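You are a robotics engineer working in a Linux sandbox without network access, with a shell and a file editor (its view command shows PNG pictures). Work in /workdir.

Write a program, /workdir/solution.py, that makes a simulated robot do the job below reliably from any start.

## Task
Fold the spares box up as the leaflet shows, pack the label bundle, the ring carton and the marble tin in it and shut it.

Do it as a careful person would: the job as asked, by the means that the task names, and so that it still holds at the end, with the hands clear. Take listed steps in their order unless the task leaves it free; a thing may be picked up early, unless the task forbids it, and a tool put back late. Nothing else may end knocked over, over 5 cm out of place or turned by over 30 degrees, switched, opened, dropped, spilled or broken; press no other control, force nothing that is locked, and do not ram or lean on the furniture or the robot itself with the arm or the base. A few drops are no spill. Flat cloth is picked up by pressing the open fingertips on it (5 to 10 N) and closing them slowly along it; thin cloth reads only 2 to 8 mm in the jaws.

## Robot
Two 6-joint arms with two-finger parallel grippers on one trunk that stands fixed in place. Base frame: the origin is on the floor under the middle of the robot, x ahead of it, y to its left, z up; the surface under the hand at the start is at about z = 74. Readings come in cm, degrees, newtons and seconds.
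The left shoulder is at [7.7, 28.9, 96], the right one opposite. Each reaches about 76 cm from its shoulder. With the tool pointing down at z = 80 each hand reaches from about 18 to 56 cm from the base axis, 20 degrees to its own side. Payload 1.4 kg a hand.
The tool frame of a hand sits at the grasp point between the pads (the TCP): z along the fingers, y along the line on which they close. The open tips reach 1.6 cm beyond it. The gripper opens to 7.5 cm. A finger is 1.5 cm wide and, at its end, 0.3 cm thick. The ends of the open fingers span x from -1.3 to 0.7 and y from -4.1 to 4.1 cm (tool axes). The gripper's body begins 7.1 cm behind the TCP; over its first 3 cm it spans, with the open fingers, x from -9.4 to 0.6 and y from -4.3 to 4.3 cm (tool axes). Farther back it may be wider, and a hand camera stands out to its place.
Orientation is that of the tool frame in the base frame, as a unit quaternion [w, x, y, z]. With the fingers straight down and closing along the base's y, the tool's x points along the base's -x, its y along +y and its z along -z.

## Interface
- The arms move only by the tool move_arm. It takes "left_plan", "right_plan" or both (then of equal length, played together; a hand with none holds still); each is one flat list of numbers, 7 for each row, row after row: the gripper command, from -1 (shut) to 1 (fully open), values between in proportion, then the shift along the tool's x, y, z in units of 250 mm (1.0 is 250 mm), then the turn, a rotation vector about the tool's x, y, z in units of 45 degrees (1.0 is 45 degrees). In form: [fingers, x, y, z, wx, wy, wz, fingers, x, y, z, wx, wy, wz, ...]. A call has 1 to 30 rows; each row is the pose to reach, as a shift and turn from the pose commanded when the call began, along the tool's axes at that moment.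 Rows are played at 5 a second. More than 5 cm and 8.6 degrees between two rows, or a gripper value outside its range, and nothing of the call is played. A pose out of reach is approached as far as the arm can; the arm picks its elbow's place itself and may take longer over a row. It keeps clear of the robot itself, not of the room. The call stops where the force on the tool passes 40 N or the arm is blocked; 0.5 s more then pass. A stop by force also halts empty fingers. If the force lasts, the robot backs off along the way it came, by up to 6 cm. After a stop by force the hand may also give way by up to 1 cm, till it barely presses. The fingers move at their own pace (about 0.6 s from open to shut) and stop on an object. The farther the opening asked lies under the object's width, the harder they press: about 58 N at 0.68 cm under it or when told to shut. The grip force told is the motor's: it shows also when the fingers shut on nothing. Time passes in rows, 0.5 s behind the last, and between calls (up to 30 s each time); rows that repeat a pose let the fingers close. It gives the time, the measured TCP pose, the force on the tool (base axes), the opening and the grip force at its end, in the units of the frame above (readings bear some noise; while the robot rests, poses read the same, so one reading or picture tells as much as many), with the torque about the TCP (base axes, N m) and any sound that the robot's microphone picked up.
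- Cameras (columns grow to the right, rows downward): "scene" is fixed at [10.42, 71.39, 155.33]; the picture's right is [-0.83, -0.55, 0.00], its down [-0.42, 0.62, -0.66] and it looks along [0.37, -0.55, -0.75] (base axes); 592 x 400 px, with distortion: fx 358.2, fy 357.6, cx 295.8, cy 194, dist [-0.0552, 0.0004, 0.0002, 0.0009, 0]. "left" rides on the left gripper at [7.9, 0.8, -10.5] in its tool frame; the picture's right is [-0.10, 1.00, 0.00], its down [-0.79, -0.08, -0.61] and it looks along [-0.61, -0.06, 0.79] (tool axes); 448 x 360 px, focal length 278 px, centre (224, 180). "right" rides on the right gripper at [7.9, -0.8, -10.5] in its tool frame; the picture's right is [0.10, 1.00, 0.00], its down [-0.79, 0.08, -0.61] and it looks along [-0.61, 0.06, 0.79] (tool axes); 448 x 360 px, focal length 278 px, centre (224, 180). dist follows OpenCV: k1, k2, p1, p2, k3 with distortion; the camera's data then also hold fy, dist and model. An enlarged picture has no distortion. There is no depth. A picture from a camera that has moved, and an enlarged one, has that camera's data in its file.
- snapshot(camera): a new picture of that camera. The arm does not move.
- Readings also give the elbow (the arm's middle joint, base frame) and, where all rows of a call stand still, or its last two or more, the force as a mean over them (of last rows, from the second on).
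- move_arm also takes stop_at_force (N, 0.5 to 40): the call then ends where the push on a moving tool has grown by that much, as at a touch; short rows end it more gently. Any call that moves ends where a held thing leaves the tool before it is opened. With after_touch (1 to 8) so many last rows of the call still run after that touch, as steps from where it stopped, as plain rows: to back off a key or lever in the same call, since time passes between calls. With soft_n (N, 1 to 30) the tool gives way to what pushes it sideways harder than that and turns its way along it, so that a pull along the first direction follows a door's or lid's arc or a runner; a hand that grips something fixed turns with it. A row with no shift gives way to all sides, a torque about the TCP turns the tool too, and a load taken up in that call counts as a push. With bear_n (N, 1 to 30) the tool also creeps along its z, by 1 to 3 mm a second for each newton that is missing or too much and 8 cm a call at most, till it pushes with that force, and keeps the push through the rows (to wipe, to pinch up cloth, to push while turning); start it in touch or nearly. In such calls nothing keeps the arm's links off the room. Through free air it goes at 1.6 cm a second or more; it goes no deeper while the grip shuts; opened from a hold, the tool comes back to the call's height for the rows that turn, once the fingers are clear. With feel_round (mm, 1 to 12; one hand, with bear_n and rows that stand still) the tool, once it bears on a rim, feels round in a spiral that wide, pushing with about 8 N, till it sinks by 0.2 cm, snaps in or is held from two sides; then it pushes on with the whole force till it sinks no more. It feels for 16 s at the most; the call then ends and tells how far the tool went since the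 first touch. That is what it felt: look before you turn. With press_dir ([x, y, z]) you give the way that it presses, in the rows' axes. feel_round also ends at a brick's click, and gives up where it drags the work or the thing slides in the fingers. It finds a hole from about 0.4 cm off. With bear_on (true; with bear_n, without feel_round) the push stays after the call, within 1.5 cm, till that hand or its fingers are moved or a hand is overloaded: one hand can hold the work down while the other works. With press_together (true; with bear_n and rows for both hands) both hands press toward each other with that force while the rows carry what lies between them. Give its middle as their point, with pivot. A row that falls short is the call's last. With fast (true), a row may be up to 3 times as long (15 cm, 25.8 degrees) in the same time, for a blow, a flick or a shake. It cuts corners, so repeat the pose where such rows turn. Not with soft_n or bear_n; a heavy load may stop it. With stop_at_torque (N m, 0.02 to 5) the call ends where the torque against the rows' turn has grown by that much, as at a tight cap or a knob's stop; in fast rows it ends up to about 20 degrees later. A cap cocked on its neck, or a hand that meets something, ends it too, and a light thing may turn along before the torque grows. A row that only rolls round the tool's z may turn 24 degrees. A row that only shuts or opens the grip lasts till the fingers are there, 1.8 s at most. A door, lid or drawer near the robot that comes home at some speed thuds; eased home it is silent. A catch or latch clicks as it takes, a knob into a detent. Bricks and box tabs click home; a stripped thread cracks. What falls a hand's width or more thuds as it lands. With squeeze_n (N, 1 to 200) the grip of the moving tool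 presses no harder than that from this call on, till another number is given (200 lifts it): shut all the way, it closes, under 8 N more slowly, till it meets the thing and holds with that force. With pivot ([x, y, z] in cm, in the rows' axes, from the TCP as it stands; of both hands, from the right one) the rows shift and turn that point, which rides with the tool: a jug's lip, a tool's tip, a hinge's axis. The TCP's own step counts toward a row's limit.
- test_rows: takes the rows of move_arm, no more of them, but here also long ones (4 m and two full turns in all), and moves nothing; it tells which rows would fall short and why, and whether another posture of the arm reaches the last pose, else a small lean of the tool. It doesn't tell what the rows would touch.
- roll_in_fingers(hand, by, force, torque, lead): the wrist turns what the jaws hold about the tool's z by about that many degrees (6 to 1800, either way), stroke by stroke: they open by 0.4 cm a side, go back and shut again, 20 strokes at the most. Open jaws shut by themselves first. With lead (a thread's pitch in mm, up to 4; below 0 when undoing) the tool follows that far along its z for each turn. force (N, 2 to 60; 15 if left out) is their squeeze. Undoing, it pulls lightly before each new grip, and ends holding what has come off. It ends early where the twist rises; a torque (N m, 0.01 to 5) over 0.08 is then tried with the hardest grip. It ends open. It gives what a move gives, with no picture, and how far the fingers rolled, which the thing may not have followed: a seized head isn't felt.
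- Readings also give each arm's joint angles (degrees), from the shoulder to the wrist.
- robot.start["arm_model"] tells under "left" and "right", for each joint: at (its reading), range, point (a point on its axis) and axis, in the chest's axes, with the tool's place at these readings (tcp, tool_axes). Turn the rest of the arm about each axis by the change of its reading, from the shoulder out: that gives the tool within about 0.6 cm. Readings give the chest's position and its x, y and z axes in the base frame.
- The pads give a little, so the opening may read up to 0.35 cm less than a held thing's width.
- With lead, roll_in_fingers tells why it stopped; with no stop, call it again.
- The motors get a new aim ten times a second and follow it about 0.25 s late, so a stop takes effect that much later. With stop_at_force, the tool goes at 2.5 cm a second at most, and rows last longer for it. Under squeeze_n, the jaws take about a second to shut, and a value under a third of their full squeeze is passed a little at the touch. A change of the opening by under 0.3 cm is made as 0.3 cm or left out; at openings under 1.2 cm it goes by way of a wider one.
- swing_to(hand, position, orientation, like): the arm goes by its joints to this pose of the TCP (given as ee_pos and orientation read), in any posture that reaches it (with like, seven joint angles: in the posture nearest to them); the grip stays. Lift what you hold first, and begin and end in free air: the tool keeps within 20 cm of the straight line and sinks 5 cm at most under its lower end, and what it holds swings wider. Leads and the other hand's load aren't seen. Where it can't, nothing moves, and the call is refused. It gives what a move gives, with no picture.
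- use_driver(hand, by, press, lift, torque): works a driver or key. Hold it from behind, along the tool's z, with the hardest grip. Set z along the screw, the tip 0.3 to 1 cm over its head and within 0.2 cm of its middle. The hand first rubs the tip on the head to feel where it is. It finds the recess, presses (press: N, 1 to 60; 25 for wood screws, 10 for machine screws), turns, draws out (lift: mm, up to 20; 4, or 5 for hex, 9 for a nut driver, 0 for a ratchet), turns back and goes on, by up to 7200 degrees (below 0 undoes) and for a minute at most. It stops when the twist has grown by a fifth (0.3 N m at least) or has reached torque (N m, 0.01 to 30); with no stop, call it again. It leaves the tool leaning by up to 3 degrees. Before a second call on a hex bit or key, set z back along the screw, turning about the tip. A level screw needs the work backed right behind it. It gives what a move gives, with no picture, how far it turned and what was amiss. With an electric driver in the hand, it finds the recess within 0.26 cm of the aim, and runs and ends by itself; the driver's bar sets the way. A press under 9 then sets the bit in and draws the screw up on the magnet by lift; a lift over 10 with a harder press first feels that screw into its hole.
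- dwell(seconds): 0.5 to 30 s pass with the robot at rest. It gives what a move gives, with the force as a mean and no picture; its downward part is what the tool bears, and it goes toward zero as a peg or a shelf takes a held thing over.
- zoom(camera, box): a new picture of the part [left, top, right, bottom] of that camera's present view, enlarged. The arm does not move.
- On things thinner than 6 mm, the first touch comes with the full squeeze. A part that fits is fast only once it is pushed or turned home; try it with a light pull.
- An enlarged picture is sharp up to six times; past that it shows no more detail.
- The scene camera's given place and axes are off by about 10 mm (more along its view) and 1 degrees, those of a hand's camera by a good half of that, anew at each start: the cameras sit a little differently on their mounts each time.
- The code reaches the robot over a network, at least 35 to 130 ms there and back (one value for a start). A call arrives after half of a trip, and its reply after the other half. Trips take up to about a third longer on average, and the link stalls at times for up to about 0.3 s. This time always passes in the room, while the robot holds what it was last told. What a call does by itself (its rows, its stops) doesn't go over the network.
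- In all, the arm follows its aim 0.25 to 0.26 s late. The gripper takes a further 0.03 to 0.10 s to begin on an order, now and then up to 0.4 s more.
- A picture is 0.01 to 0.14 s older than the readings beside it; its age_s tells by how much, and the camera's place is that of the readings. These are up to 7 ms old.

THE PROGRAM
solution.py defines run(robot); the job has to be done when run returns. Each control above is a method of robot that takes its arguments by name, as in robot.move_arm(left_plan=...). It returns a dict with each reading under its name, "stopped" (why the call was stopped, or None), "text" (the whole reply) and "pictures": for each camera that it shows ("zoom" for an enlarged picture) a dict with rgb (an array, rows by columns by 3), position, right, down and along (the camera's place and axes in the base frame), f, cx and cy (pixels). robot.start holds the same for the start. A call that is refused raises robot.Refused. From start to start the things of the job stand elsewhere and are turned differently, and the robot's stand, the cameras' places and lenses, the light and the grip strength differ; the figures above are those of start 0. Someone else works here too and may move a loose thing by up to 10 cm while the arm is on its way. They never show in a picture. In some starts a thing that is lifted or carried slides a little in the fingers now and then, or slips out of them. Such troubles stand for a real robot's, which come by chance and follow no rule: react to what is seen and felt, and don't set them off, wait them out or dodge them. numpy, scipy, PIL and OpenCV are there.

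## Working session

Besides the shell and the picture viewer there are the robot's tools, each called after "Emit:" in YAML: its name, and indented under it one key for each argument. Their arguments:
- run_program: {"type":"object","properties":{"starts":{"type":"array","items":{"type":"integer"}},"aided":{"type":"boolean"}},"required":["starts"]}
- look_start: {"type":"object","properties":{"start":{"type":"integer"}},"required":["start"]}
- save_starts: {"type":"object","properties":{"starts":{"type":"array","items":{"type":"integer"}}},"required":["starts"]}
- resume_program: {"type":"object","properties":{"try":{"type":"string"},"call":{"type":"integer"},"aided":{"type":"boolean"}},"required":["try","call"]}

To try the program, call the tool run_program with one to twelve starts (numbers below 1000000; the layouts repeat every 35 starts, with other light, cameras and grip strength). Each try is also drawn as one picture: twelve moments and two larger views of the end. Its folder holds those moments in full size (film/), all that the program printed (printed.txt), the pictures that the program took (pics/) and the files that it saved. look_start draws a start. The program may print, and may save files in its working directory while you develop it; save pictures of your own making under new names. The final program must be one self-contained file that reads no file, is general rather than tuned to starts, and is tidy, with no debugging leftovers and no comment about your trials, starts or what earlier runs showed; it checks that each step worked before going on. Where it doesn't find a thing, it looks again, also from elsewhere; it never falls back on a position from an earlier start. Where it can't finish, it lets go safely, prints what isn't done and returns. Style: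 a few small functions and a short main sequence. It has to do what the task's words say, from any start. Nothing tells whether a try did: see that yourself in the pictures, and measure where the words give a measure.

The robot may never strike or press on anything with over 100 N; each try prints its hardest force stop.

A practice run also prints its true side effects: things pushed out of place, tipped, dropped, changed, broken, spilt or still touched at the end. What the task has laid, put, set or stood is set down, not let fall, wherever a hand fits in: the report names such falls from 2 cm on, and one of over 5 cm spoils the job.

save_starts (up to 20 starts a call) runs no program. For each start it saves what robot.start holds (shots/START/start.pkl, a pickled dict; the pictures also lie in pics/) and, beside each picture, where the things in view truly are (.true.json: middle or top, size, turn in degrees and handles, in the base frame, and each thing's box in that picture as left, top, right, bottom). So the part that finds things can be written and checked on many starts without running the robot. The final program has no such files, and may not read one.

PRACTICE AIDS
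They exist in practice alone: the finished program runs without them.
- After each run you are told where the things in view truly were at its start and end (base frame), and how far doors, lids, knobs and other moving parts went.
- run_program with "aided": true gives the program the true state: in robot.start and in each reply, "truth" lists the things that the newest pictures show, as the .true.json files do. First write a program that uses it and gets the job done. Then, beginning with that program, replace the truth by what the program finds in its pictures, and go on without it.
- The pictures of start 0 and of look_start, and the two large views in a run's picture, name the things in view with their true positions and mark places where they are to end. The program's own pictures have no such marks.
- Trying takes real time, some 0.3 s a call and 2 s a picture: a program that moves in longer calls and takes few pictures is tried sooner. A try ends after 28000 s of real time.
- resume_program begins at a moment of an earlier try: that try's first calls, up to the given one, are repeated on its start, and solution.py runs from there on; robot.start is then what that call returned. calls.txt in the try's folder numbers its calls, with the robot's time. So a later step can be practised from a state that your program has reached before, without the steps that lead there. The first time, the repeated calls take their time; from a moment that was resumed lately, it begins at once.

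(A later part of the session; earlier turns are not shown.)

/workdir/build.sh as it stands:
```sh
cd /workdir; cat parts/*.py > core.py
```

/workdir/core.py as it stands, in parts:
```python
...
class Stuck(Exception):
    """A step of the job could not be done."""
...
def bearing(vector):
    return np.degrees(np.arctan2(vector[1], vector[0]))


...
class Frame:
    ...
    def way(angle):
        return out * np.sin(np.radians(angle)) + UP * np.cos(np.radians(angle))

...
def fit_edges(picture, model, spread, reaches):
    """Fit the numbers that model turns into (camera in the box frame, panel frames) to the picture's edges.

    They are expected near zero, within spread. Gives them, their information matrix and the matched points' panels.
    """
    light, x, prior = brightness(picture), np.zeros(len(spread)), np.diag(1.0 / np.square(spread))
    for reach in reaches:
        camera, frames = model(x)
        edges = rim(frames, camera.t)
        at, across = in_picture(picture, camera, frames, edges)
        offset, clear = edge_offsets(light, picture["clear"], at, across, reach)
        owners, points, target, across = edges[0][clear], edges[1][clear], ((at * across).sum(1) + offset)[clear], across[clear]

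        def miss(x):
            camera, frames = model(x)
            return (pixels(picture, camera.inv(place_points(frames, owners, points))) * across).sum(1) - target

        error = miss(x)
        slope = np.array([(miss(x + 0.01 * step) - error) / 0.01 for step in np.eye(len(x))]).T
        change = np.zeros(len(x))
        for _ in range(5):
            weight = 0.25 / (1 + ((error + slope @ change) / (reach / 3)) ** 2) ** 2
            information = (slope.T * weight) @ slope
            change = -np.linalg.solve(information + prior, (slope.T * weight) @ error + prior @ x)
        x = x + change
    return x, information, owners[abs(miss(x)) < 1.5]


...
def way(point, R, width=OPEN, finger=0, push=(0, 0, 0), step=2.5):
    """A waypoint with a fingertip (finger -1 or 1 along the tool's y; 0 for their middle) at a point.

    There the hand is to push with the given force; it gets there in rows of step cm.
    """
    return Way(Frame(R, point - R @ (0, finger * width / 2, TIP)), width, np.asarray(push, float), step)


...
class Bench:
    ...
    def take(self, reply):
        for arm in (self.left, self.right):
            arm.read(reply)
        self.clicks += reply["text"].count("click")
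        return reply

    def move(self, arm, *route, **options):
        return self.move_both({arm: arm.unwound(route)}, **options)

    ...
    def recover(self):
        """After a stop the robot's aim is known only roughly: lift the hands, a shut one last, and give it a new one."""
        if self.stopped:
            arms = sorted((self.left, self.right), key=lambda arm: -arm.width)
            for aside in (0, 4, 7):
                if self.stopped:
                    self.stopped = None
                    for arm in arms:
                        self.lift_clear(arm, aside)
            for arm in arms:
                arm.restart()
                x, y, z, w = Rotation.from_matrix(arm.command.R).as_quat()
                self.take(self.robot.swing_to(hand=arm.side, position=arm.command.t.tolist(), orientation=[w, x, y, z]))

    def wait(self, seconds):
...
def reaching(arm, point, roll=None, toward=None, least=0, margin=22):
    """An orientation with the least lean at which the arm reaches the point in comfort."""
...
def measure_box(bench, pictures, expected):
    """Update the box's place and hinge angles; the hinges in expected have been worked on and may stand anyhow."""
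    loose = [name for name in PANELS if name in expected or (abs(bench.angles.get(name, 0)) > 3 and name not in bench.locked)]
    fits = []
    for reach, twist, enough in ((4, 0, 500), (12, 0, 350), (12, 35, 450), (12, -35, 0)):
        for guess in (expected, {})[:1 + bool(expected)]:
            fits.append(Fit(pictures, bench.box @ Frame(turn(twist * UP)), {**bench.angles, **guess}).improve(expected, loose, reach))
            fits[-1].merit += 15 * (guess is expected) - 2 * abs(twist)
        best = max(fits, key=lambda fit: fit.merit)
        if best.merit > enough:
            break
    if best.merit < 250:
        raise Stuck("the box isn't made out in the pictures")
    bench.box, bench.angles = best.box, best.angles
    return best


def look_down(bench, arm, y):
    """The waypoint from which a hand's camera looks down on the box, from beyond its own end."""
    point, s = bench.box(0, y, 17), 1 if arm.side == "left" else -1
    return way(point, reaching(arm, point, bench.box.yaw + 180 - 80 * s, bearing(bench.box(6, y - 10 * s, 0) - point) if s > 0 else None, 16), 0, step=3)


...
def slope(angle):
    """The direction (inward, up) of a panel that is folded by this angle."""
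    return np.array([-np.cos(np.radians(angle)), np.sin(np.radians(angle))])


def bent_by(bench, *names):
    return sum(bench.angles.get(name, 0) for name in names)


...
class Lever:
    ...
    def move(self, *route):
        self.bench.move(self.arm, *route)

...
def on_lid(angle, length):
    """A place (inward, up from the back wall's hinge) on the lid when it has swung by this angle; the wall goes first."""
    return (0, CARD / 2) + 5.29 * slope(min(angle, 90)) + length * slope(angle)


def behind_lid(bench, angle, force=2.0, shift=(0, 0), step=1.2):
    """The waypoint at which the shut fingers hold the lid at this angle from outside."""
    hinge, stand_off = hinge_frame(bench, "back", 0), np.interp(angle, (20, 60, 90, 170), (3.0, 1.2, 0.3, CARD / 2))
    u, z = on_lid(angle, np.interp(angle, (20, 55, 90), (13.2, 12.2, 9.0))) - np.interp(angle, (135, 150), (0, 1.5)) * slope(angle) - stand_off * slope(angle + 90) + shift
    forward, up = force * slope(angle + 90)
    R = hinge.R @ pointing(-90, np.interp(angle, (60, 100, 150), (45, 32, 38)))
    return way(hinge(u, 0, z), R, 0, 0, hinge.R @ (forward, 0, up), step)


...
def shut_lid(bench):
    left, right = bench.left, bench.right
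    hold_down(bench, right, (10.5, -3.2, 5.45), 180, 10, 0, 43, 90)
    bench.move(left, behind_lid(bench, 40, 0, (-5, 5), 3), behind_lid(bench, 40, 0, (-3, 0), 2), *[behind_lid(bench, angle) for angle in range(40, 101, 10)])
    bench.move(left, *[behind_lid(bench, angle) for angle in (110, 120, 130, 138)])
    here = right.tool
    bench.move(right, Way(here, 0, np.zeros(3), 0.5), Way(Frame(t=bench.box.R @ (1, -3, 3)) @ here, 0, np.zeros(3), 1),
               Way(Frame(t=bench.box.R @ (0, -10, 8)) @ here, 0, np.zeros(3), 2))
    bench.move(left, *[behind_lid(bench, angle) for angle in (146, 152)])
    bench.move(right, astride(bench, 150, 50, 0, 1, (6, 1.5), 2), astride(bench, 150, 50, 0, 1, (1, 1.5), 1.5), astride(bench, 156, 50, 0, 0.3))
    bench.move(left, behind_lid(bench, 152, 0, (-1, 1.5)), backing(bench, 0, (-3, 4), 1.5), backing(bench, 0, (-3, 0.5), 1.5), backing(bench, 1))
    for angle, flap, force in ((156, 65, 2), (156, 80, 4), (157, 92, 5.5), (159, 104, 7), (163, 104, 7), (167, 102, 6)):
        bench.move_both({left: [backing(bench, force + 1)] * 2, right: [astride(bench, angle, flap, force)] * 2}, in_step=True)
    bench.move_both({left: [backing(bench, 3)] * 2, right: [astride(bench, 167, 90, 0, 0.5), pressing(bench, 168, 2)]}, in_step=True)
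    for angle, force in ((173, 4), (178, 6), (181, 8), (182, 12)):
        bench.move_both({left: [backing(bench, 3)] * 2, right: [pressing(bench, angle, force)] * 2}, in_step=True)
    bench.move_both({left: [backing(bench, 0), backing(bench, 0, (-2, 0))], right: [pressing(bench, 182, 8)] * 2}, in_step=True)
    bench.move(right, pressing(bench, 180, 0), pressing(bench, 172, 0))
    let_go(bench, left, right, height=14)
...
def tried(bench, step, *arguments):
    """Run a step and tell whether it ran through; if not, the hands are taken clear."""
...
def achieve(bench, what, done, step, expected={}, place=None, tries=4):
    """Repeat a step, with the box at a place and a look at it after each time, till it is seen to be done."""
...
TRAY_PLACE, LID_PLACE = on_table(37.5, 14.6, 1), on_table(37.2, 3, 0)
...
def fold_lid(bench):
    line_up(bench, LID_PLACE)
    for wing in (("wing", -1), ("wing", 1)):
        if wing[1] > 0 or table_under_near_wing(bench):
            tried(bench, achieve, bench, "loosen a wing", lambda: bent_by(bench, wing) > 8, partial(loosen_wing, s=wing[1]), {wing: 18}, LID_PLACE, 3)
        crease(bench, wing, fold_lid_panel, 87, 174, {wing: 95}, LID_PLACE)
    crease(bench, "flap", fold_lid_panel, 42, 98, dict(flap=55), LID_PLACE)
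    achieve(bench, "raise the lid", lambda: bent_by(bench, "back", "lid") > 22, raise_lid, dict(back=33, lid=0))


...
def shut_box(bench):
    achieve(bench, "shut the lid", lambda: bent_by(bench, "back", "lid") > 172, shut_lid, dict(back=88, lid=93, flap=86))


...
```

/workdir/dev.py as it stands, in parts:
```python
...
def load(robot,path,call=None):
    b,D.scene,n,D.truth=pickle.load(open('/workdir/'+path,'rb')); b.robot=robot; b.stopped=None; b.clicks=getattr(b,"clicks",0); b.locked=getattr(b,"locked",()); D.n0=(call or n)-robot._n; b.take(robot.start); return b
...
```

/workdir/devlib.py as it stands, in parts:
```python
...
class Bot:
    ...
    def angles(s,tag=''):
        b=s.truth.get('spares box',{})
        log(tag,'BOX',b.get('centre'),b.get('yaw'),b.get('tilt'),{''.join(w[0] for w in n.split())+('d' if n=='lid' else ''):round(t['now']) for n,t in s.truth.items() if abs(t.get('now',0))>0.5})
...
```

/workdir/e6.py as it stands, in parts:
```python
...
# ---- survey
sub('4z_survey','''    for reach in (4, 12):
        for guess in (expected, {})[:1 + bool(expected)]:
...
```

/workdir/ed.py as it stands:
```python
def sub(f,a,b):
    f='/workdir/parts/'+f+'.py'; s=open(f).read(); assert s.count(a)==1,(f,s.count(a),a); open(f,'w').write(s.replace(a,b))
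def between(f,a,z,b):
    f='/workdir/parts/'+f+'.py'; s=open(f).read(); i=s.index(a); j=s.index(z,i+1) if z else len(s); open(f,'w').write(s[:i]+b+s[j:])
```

Emit:
run_program:
  starts: [4,2]
  aided: false

```text
start 4: the program ran to its end; ended at 1173 s after 490 calls; force stops 0; side effects: none; picture: runs/129_start4/film.png
truly, at the start (base frame, cm): spares box middle [45.4, 15.8, 74.1], turned 9.0 degrees; label bundle middle [56.2, -7.8, 74.9], turned -160.0 degrees; spares box inside top [45.3, 15.9, 74.3], turned 9.0 degrees; ring carton middle [46.5, -17.4, 75.0], turned -21.0 degrees; marble tin middle [37.4, -20.9, 75.0], turned -89.0 degrees; spares box back wall middle [43.7, 26.2, 74.1], turned to -0.0 degrees (shut 90.0, open 0.0); spares box left back ear middle [31.1, 24.2, 74.1], turned to 0.0 degrees (shut 90.0, open 0.0); spares box left side middle [32.7, 13.8, 74.1], turned to 0.0 degrees (shut 90.0, open 0.0); spares box left lid wing middle [30.5, 34.7, 74.1], turned to 0.0 degrees (shut 90.0, open 0.0); spares box lid middle [42.2, 36.1, 74.1], turned to 0.0 degrees (shut 90.0, open 0.0); spares box left front ear middle [34.3, 3.4, 74.1], turned to -0.0 degrees (shut 90.0, open 0.0); spares box front wall middle [47.0, 5.3, 74.1], turned to -0.0 degrees (shut 90.0, open 0.0); spares box right back ear middle [56.4, 28.1, 74.1], turned to 0.0 degrees (shut 90.0, open 0.0); spares box right side middle [58.0, 17.7, 74.1], turned to 0.0 degrees (shut 90.0, open 0.0); spares box wall top middle [47.4, 2.3, 74.1], turned to -0.0 degrees (shut 90.0, open 0.0); big gear middle [39.4, -36.5, 77.0], turned -90.0 degrees
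truly, at the end (base frame, cm): big gear middle [39.4, -36.5, 77.0], turned -90.0 degrees; spindle gear middle [48.9, -28.5, 77.5], turned -90.0 degrees; idler gear middle [50.4, -37.5, 75.4], turned -90.0 degrees; spares box back wall middle [38.3, 12.4, 76.8], turned to 89.0 degrees (shut 90.0, open 0.0); spindle gear middle [57.4, -28.5, 77.5], turned -90.0 degrees; filling nozzle middle [43.4, 63.0, 76.5], turned -90.0 degrees; gear guard middle [40.4, -61.0, 75.2], turned -90.0 degrees; filling nozzle middle [50.9, 63.0, 76.5], turned -90.0 degrees; spares box inner wall middle [37.4, -2.8, 76.8], turned to 89.3 degrees (shut 90.0, open 0.0); spares box lid middle [37.9, 5.0, 79.1], turned to 93.6 degrees (shut 90.0, open 0.0); spares box left side middle [27.7, 5.0, 76.8], turned to 89.6 degrees (shut 90.0, open 0.0); crank middle [64.4, -38.4, 77.8], turned -90.0 degrees; crank rest middle [64.4, -38.5, 75.4], turned -90.0 degrees; check valve middle [44.4, 71.5, 75.6], turned -90.0 degrees; filling nozzle middle [58.4, 63.0, 76.5], turned -90.0 degrees; check valve middle [50.4, 71.5, 75.6], turned -90.0 degrees
truly, parts that move: spares box back wall turns from 90 (shut) to 0 (open) degrees: -0 at the start, -0.1 to 90.5 on the way, 89 at the end; spares box left back ear turns from 90 (shut) to 0 (open) degrees: 0 at the start, -21.8 to 166 on the way, 89.7 at the end; spares box left side turns from 90 (shut) to 0 (open) degrees: 0 at the start, -3.8 to 144.3 on the way, 89.6 at the end; spares box left lid wing turns from 90 (shut) to 0 (open) degrees: 0 at the start, -10.3 to 168.7 on the way, 96.2 at the end; spares box lid turns from 90 (shut) to 0 (open) degrees: 0 at the start, -0.3 to 93.6 on the way, 93.6 at the end; spares box left front ear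 turns from 90 (shut) to 0 (open) degrees: -0 at the start, -21.9 to 148.2 on the way, 89.6 at the end; spares box front wall turns from 90 (shut) to 0 (open) degrees: -0 at the start, -0 to 91.4 on the way, 89.5 at the end; spares box right back ear turns from 90 (shut) to 0 (open) degrees: 0 at the start, -28.5 to 163.9 on the way, 89.5 at the end

start 2: the program ran to its end; ended at 1079 s after 473 calls; force stops 0; side effects: none; picture: runs/129_start2/film.png
truly, at the start (base frame, cm): spares box middle [47.1, 8.2, 74.1], turned 19.0 degrees; label bundle middle [72.2, -13.6, 74.9], turned -3.0 degrees; spares box inside top [47.0, 8.3, 74.3], turned 19.0 degrees; ring carton middle [49.9, -20.5, 75.0], turned 115.0 degrees; marble tin middle [38.3, -17.4, 75.0], turned -80.0 degrees; spares box left back ear middle [31.6, 13.9, 74.1], turned to 0.0 degrees (shut 90.0, open 0.0); spares box left side middle [35.0, 4.0, 74.1], turned to 0.0 degrees (shut 90.0, open 0.0); spares box left lid wing middle [29.2, 24.2, 74.1], turned to 0.0 degrees (shut 90.0, open 0.0); spares box back wall middle [43.6, 18.2, 74.1], turned to -0.0 degrees (shut 90.0, open 0.0); spares box lid middle [40.4, 27.7, 74.1], turned to -0.0 degrees (shut 90.0, open 0.0); spares box left front ear middle [38.4, -5.9, 74.1], turned to -0.0 degrees (shut 90.0, open 0.0); spindle gear middle [48.9, -28.5, 77.5], turned -90.0 degrees; big gear middle [39.4, -36.5, 77.0], turned -90.0 degrees; spares box lid flap middle [37.3, 36.7, 74.1], turned to 0.0 degrees (shut 90.0, open 0.0); spares box front wall middle [50.5, -1.9, 74.1], turned to -0.0 degrees (shut 90.0, open 0.0); spares box right back ear middle [55.8, 22.2, 74.1], turned to 0.0 degrees (shut 90.0, open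 0.0)
truly, at the end (base frame, cm): big gear middle [39.4, -36.5, 77.0], turned -90.0 degrees; spindle gear middle [48.9, -28.5, 77.5], turned -90.0 degrees; idler gear middle [50.4, -37.5, 75.4], turned -90.0 degrees; spindle gear middle [57.4, -28.5, 77.5], turned -90.0 degrees; spares box back wall middle [38.2, 12.5, 76.8], turned to 89.5 degrees (shut 90.0, open 0.0); filling nozzle middle [43.4, 63.0, 76.5], turned -90.0 degrees; spares box wall top middle [37.6, -3.0, 79.5], turned to 89.4 degrees (shut 90.0, open 0.0); gear guard middle [40.4, -61.0, 75.2], turned -90.0 degrees; spares box front wall middle [37.5, -3.4, 76.8], turned to 89.5 degrees (shut 90.0, open 0.0); spares box inner wall middle [37.6, -2.7, 76.9], turned to 89.8 degrees (shut 90.0, open 0.0); filling nozzle middle [50.9, 63.0, 76.5], turned -90.0 degrees; spares box lid middle [37.9, 5.1, 79.1], turned to 93.0 degrees (shut 90.0, open 0.0); spares box left lid wing middle [28.4, 5.2, 77.1], turned to 96.1 degrees (shut 90.0, open 0.0); crank middle [64.4, -38.4, 77.8], turned -90.0 degrees; spares box left side middle [27.7, 5.0, 76.8], turned to 89.5 degrees (shut 90.0, open 0.0); crank rest middle [64.4, -38.5, 75.4], turned -90.0 degrees
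truly, parts that move: spares box left back ear turns from 90 (shut) to 0 (open) degrees: 0 at the start, -20.8 to 156.5 on the way, 89.6 at the end; spares box left side turns from 90 (shut) to 0 (open) degrees: 0 at the start, -5.4 to 143.9 on the way, 89.5 at the end; spares box left lid wing turns from 90 (shut) to 0 (open) degrees: 0 at the start, -6.6 to 169.1 on the way, 96.1 at the end; spares box back wall turns from 90 (shut) to 0 (open) degrees: -0 at the start, -0.9 to 90.5 on the way, 89.5 at the end; spares box lid turns from 90 (shut) to 0 (open) degrees: -0 at the start, -0.1 to 93 on the way, 93 at the end; spares box left front ear turns from 90 (shut) to 0 (open) degrees: -0 at the start, -20.8 to 153 on the way, 89.6 at the end; spares box lid flap turns from 90 (shut) to 0 (open) degrees: 0 at the start, 0 to 121.4 on the way, 87 at the end; spares box front wall turns from 90 (shut) to 0 (open) degrees: -0 at the start, -0.1 to 90.5 on the way, 89.5 at the end
A step was broken off: stopped in row 12 (right hand): the held thing left the tool; the commanded pose is now the measured one
```

```bash
cd /workdir && cmp core.py solution.py && echo same; ls runs/129_start4 runs/129_start4/film; cat runs/129_start4/printed.txt runs/129_start2/printed.txt
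```

```text
same
runs/129_start4:
calls.txt
film
film.png
pics
printed.txt
solution.py

runs/129_start4/film:
00_0s.png
01_37s.png
02_89s.png
03_131s.png
04_184s.png
05_260s.png
06_413s.png
07_571s.png
08_707s.png
09_842s.png
10_1039s.png
11_1173s.png
A step was broken off: stopped in row 12 (right hand): the held thing left the tool; the commanded pose is now the measured one
```

View /workdir/runs/129_start4/film.png

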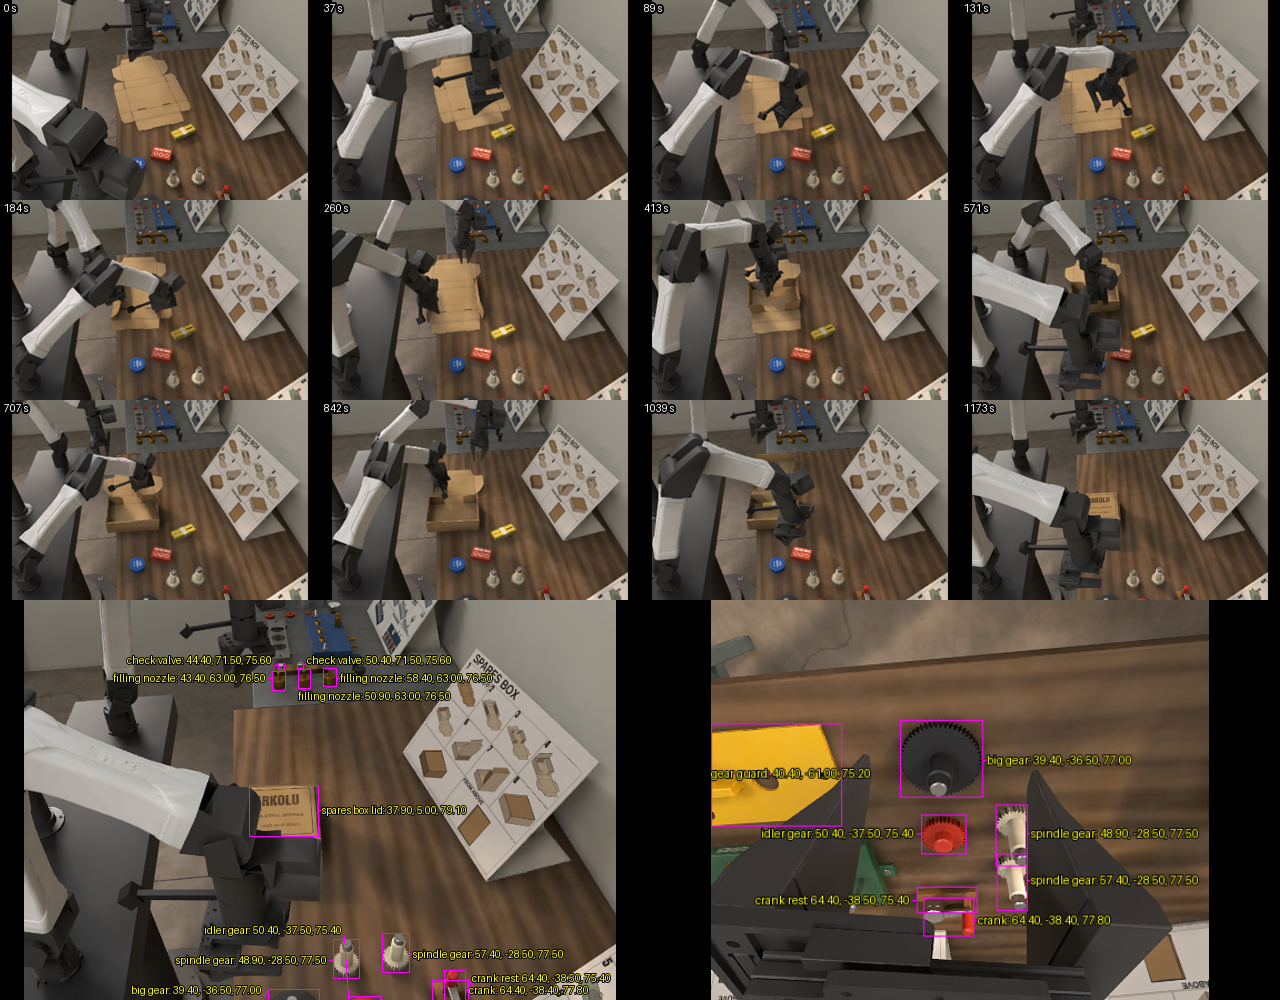

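```bash
cd /workdir && cat > t58.py <<'X'
import sys,pickle,glob; import numpy as np, core
from core import *
class B: pass
for f in sorted(glob.glob('runs/12[68]_*/ck_shut_box.pkl'))[int(sys.argv[1])::2]:
    P=[p for p in pickle.load(open(f.replace('ck_shut_box','pics'),'rb')) if 'true' in p and 'expected' in p]
    a,b=P[-2:]; ta=a['true'][1]; bb=B(); bb.box=a['box']; bb.angles=dict(a['angles']); bb.locked=a['locked']
    ex={'back':88,'lid':93,'flap':86,('wing',-1):95,('wing',1):95}
    try: F=measure_box(bb,[a['pic'],b['pic']],ex)
    except Stuck: print(f[5:16],'lost'); continue
    print(f[5:16],'m%.0f'%F.merit,[(round(ta[k]),round(float(bb.angles[k]))) for k in ex])
X
time (python t58.py 0 > tmp/o0.txt & python t58.py 1 > tmp/o1.txt; wait); cat tmp/o0.txt tmp/o1.txt
```

```text
126_start1/ m347 [(88, 85), (95, 93), (85, 86), (95, 95), (97, 95)]
126_start12 m324 [(88, 84), (95, 94), (85, 86), (92, 95), (98, 95)]
126_start3/ m358 [(88, 86), (95, 91), (85, 86), (96, 95), (98, 95)]
128_start0/ m414 [(89, 90), (88, 87), (91, 86), (-13, -6), (99, 95)]
128_start16 m376 [(88, 83), (95, 96), (85, 86), (95, 95), (98, 95)]
128_start18 m386 [(88, 85), (95, 93), (85, 86), (97, 95), (98, 95)]
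128_start7/ m370 [(89, 86), (93, 92), (87, 86), (92, 95), (100, 95)]
126_start11 m346 [(88, 88), (95, 88), (85, 86), (95, 95), (98, 95)]
126_start15 m381 [(88, 85), (95, 93), (85, 86), (95, 95), (98, 95)]
126_start5/ m333 [(88, 84), (95, 95), (85, 86), (98, 95), (97, 95)]
128_start13 m393 [(88, 86), (95, 91), (85, 86), (95, 95), (101, 95)]
128_start17 m363 [(88, 81), (95, 98), (85, 86), (98, 95), (97, 95)]
128_start6/ m368 [(88, 85), (95, 93), (85, 86), (94, 95), (98, 95)]
real	4m42.417s
user	8m26.800s
sys	0m18.150s
```

```bash
cd /workdir && python -m pyflakes core.py 2>/dev/null; awk 'length>150' core.py | wc -l; grep -n "#" core.py | cut -c1-110; grep -n "open(\|pickle\|truth" core.py
```

```text
3
24:# ---------------------------------------------------------------- frames
81:# ---------------------------------------------------------------- the arms' geometry
137:# ---------------------------------------------------------------- the box's shape
234:# ---------------------------------------------------------------- pictures
401:# ---------------------------------------------------------------- moving the arms
611:# ---------------------------------------------------------------- finding the blank and gauging the arms
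745:# ---------------------------------------------------------------- measuring the half-folded box
881:# ---------------------------------------------------------------- folding
1247:# ---------------------------------------------------------------- the lid
1366:# ---------------------------------------------------------------- the three things
1550:# ---------------------------------------------------------------- the job
```

```bash
cd /workdir && python - <<'X'
from ed import *
sub('8_job','''    achieve(bench, "shut the lid", lambda: bent_by(bench, "back", "lid") > 172, shut_lid, dict(back=88, lid=93, flap=86))
''','''    tucked = {"flap": 86, ("wing", -1): 95, ("wing", 1): 95}
    achieve(bench, "shut the lid", lambda: bent_by(bench, "back", "lid") > 172, shut_lid, {"back": 88, "lid": 93, **tucked})
    if any(bent_by(bench, name) < angle - 15 for name, angle in tucked.items()):
        raise Stuck("a wing or the flap has stayed outside")
''')
sub('3_ctl','''                self.take(self.robot.swing_to(hand=arm.side, position=arm.command.t.tolist(), orientation=[w, x, y, z]))
''','''                with suppress(self.robot.Refused):
                    self.take(self.robot.swing_to(hand=arm.side, position=arm.command.t.tolist(), orientation=[w, x, y, z]))
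''')
sub('4z_survey','(12, 0, 350)','(12, 0, 320)')
sub('4z_survey','''    return way(point, reaching(arm, point, bench.box.yaw + 180 - 80 * s, bearing(bench.box(6, y - 10 * s, 0) - point) if s > 0 else None, 16), 0, step=3)
''','''    toward = bearing(bench.box(6, y - 10, 0) - point) if s > 0 else None
    return way(point, reaching(arm, point, bench.box.yaw + 180 - 80 * s, toward, 16), 0, step=3)
''')
sub('6_lid','''    u, z = on_lid(angle, np.interp(angle, (20, 55, 90), (13.2, 12.2, 9.0))) - np.interp(angle, (135, 150), (0, 1.5)) * slope(angle) - stand_off * slope(angle + 90) + shift
''','''    length = np.interp(angle, (20, 55, 90, 135, 150), (13.2, 12.2, 9.0, 9.0, 7.5))
    u, z = on_lid(angle, length) - stand_off * slope(angle + 90) + shift
''')
sub('6_lid','''    bench.move(left, behind_lid(bench, 40, 0, (-5, 5), 3), behind_lid(bench, 40, 0, (-3, 0), 2), *[behind_lid(bench, angle) for angle in range(40, 101, 10)])
''','''    bench.move(left, behind_lid(bench, 40, 0, (-5, 5), 3), behind_lid(bench, 40, 0, (-3, 0), 2),
               *[behind_lid(bench, angle) for angle in range(40, 101, 10)])
''')
sub('8_job','''            tried(bench, achieve, bench, "loosen a wing", lambda: bent_by(bench, wing) > 8, partial(loosen_wing, s=wing[1]), {wing: 18}, LID_PLACE, 3)
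''','''            tried(bench, achieve, bench, "loosen a wing", lambda: bent_by(bench, wing) > 8, partial(loosen_wing, s=wing[1]),
                  {wing: 18}, LID_PLACE, 3)
''')
X
sh build.sh && python -c "import core" && cp core.py solution.py && cp -r parts tmp/parts_130 && diff runs/129_start4/solution.py solution.py | grep -c '^[<>]'; tail -c 600 solution.py
```

```text
22
nk out": set_up, "stand the sides up": fold_sides, "fold the ears in": fold_ears,
         "roll the front wall over": fold_front, "fold the lid up": fold_lid, "pack the three things": pack_things,
         "shut the box": shut_box}


def run(robot):
    bench, open_steps = Bench(robot), list(STEPS)
    try:
        for what, step in STEPS.items():
            step(bench)
            open_steps.remove(what)
    except (Stuck, robot.Refused) as why:
        print(f"Stopped: {why}. Not done: {', '.join(open_steps)}.")
        retreat(bench)
    tried(bench, park, bench, bench.left, bench.right)
```

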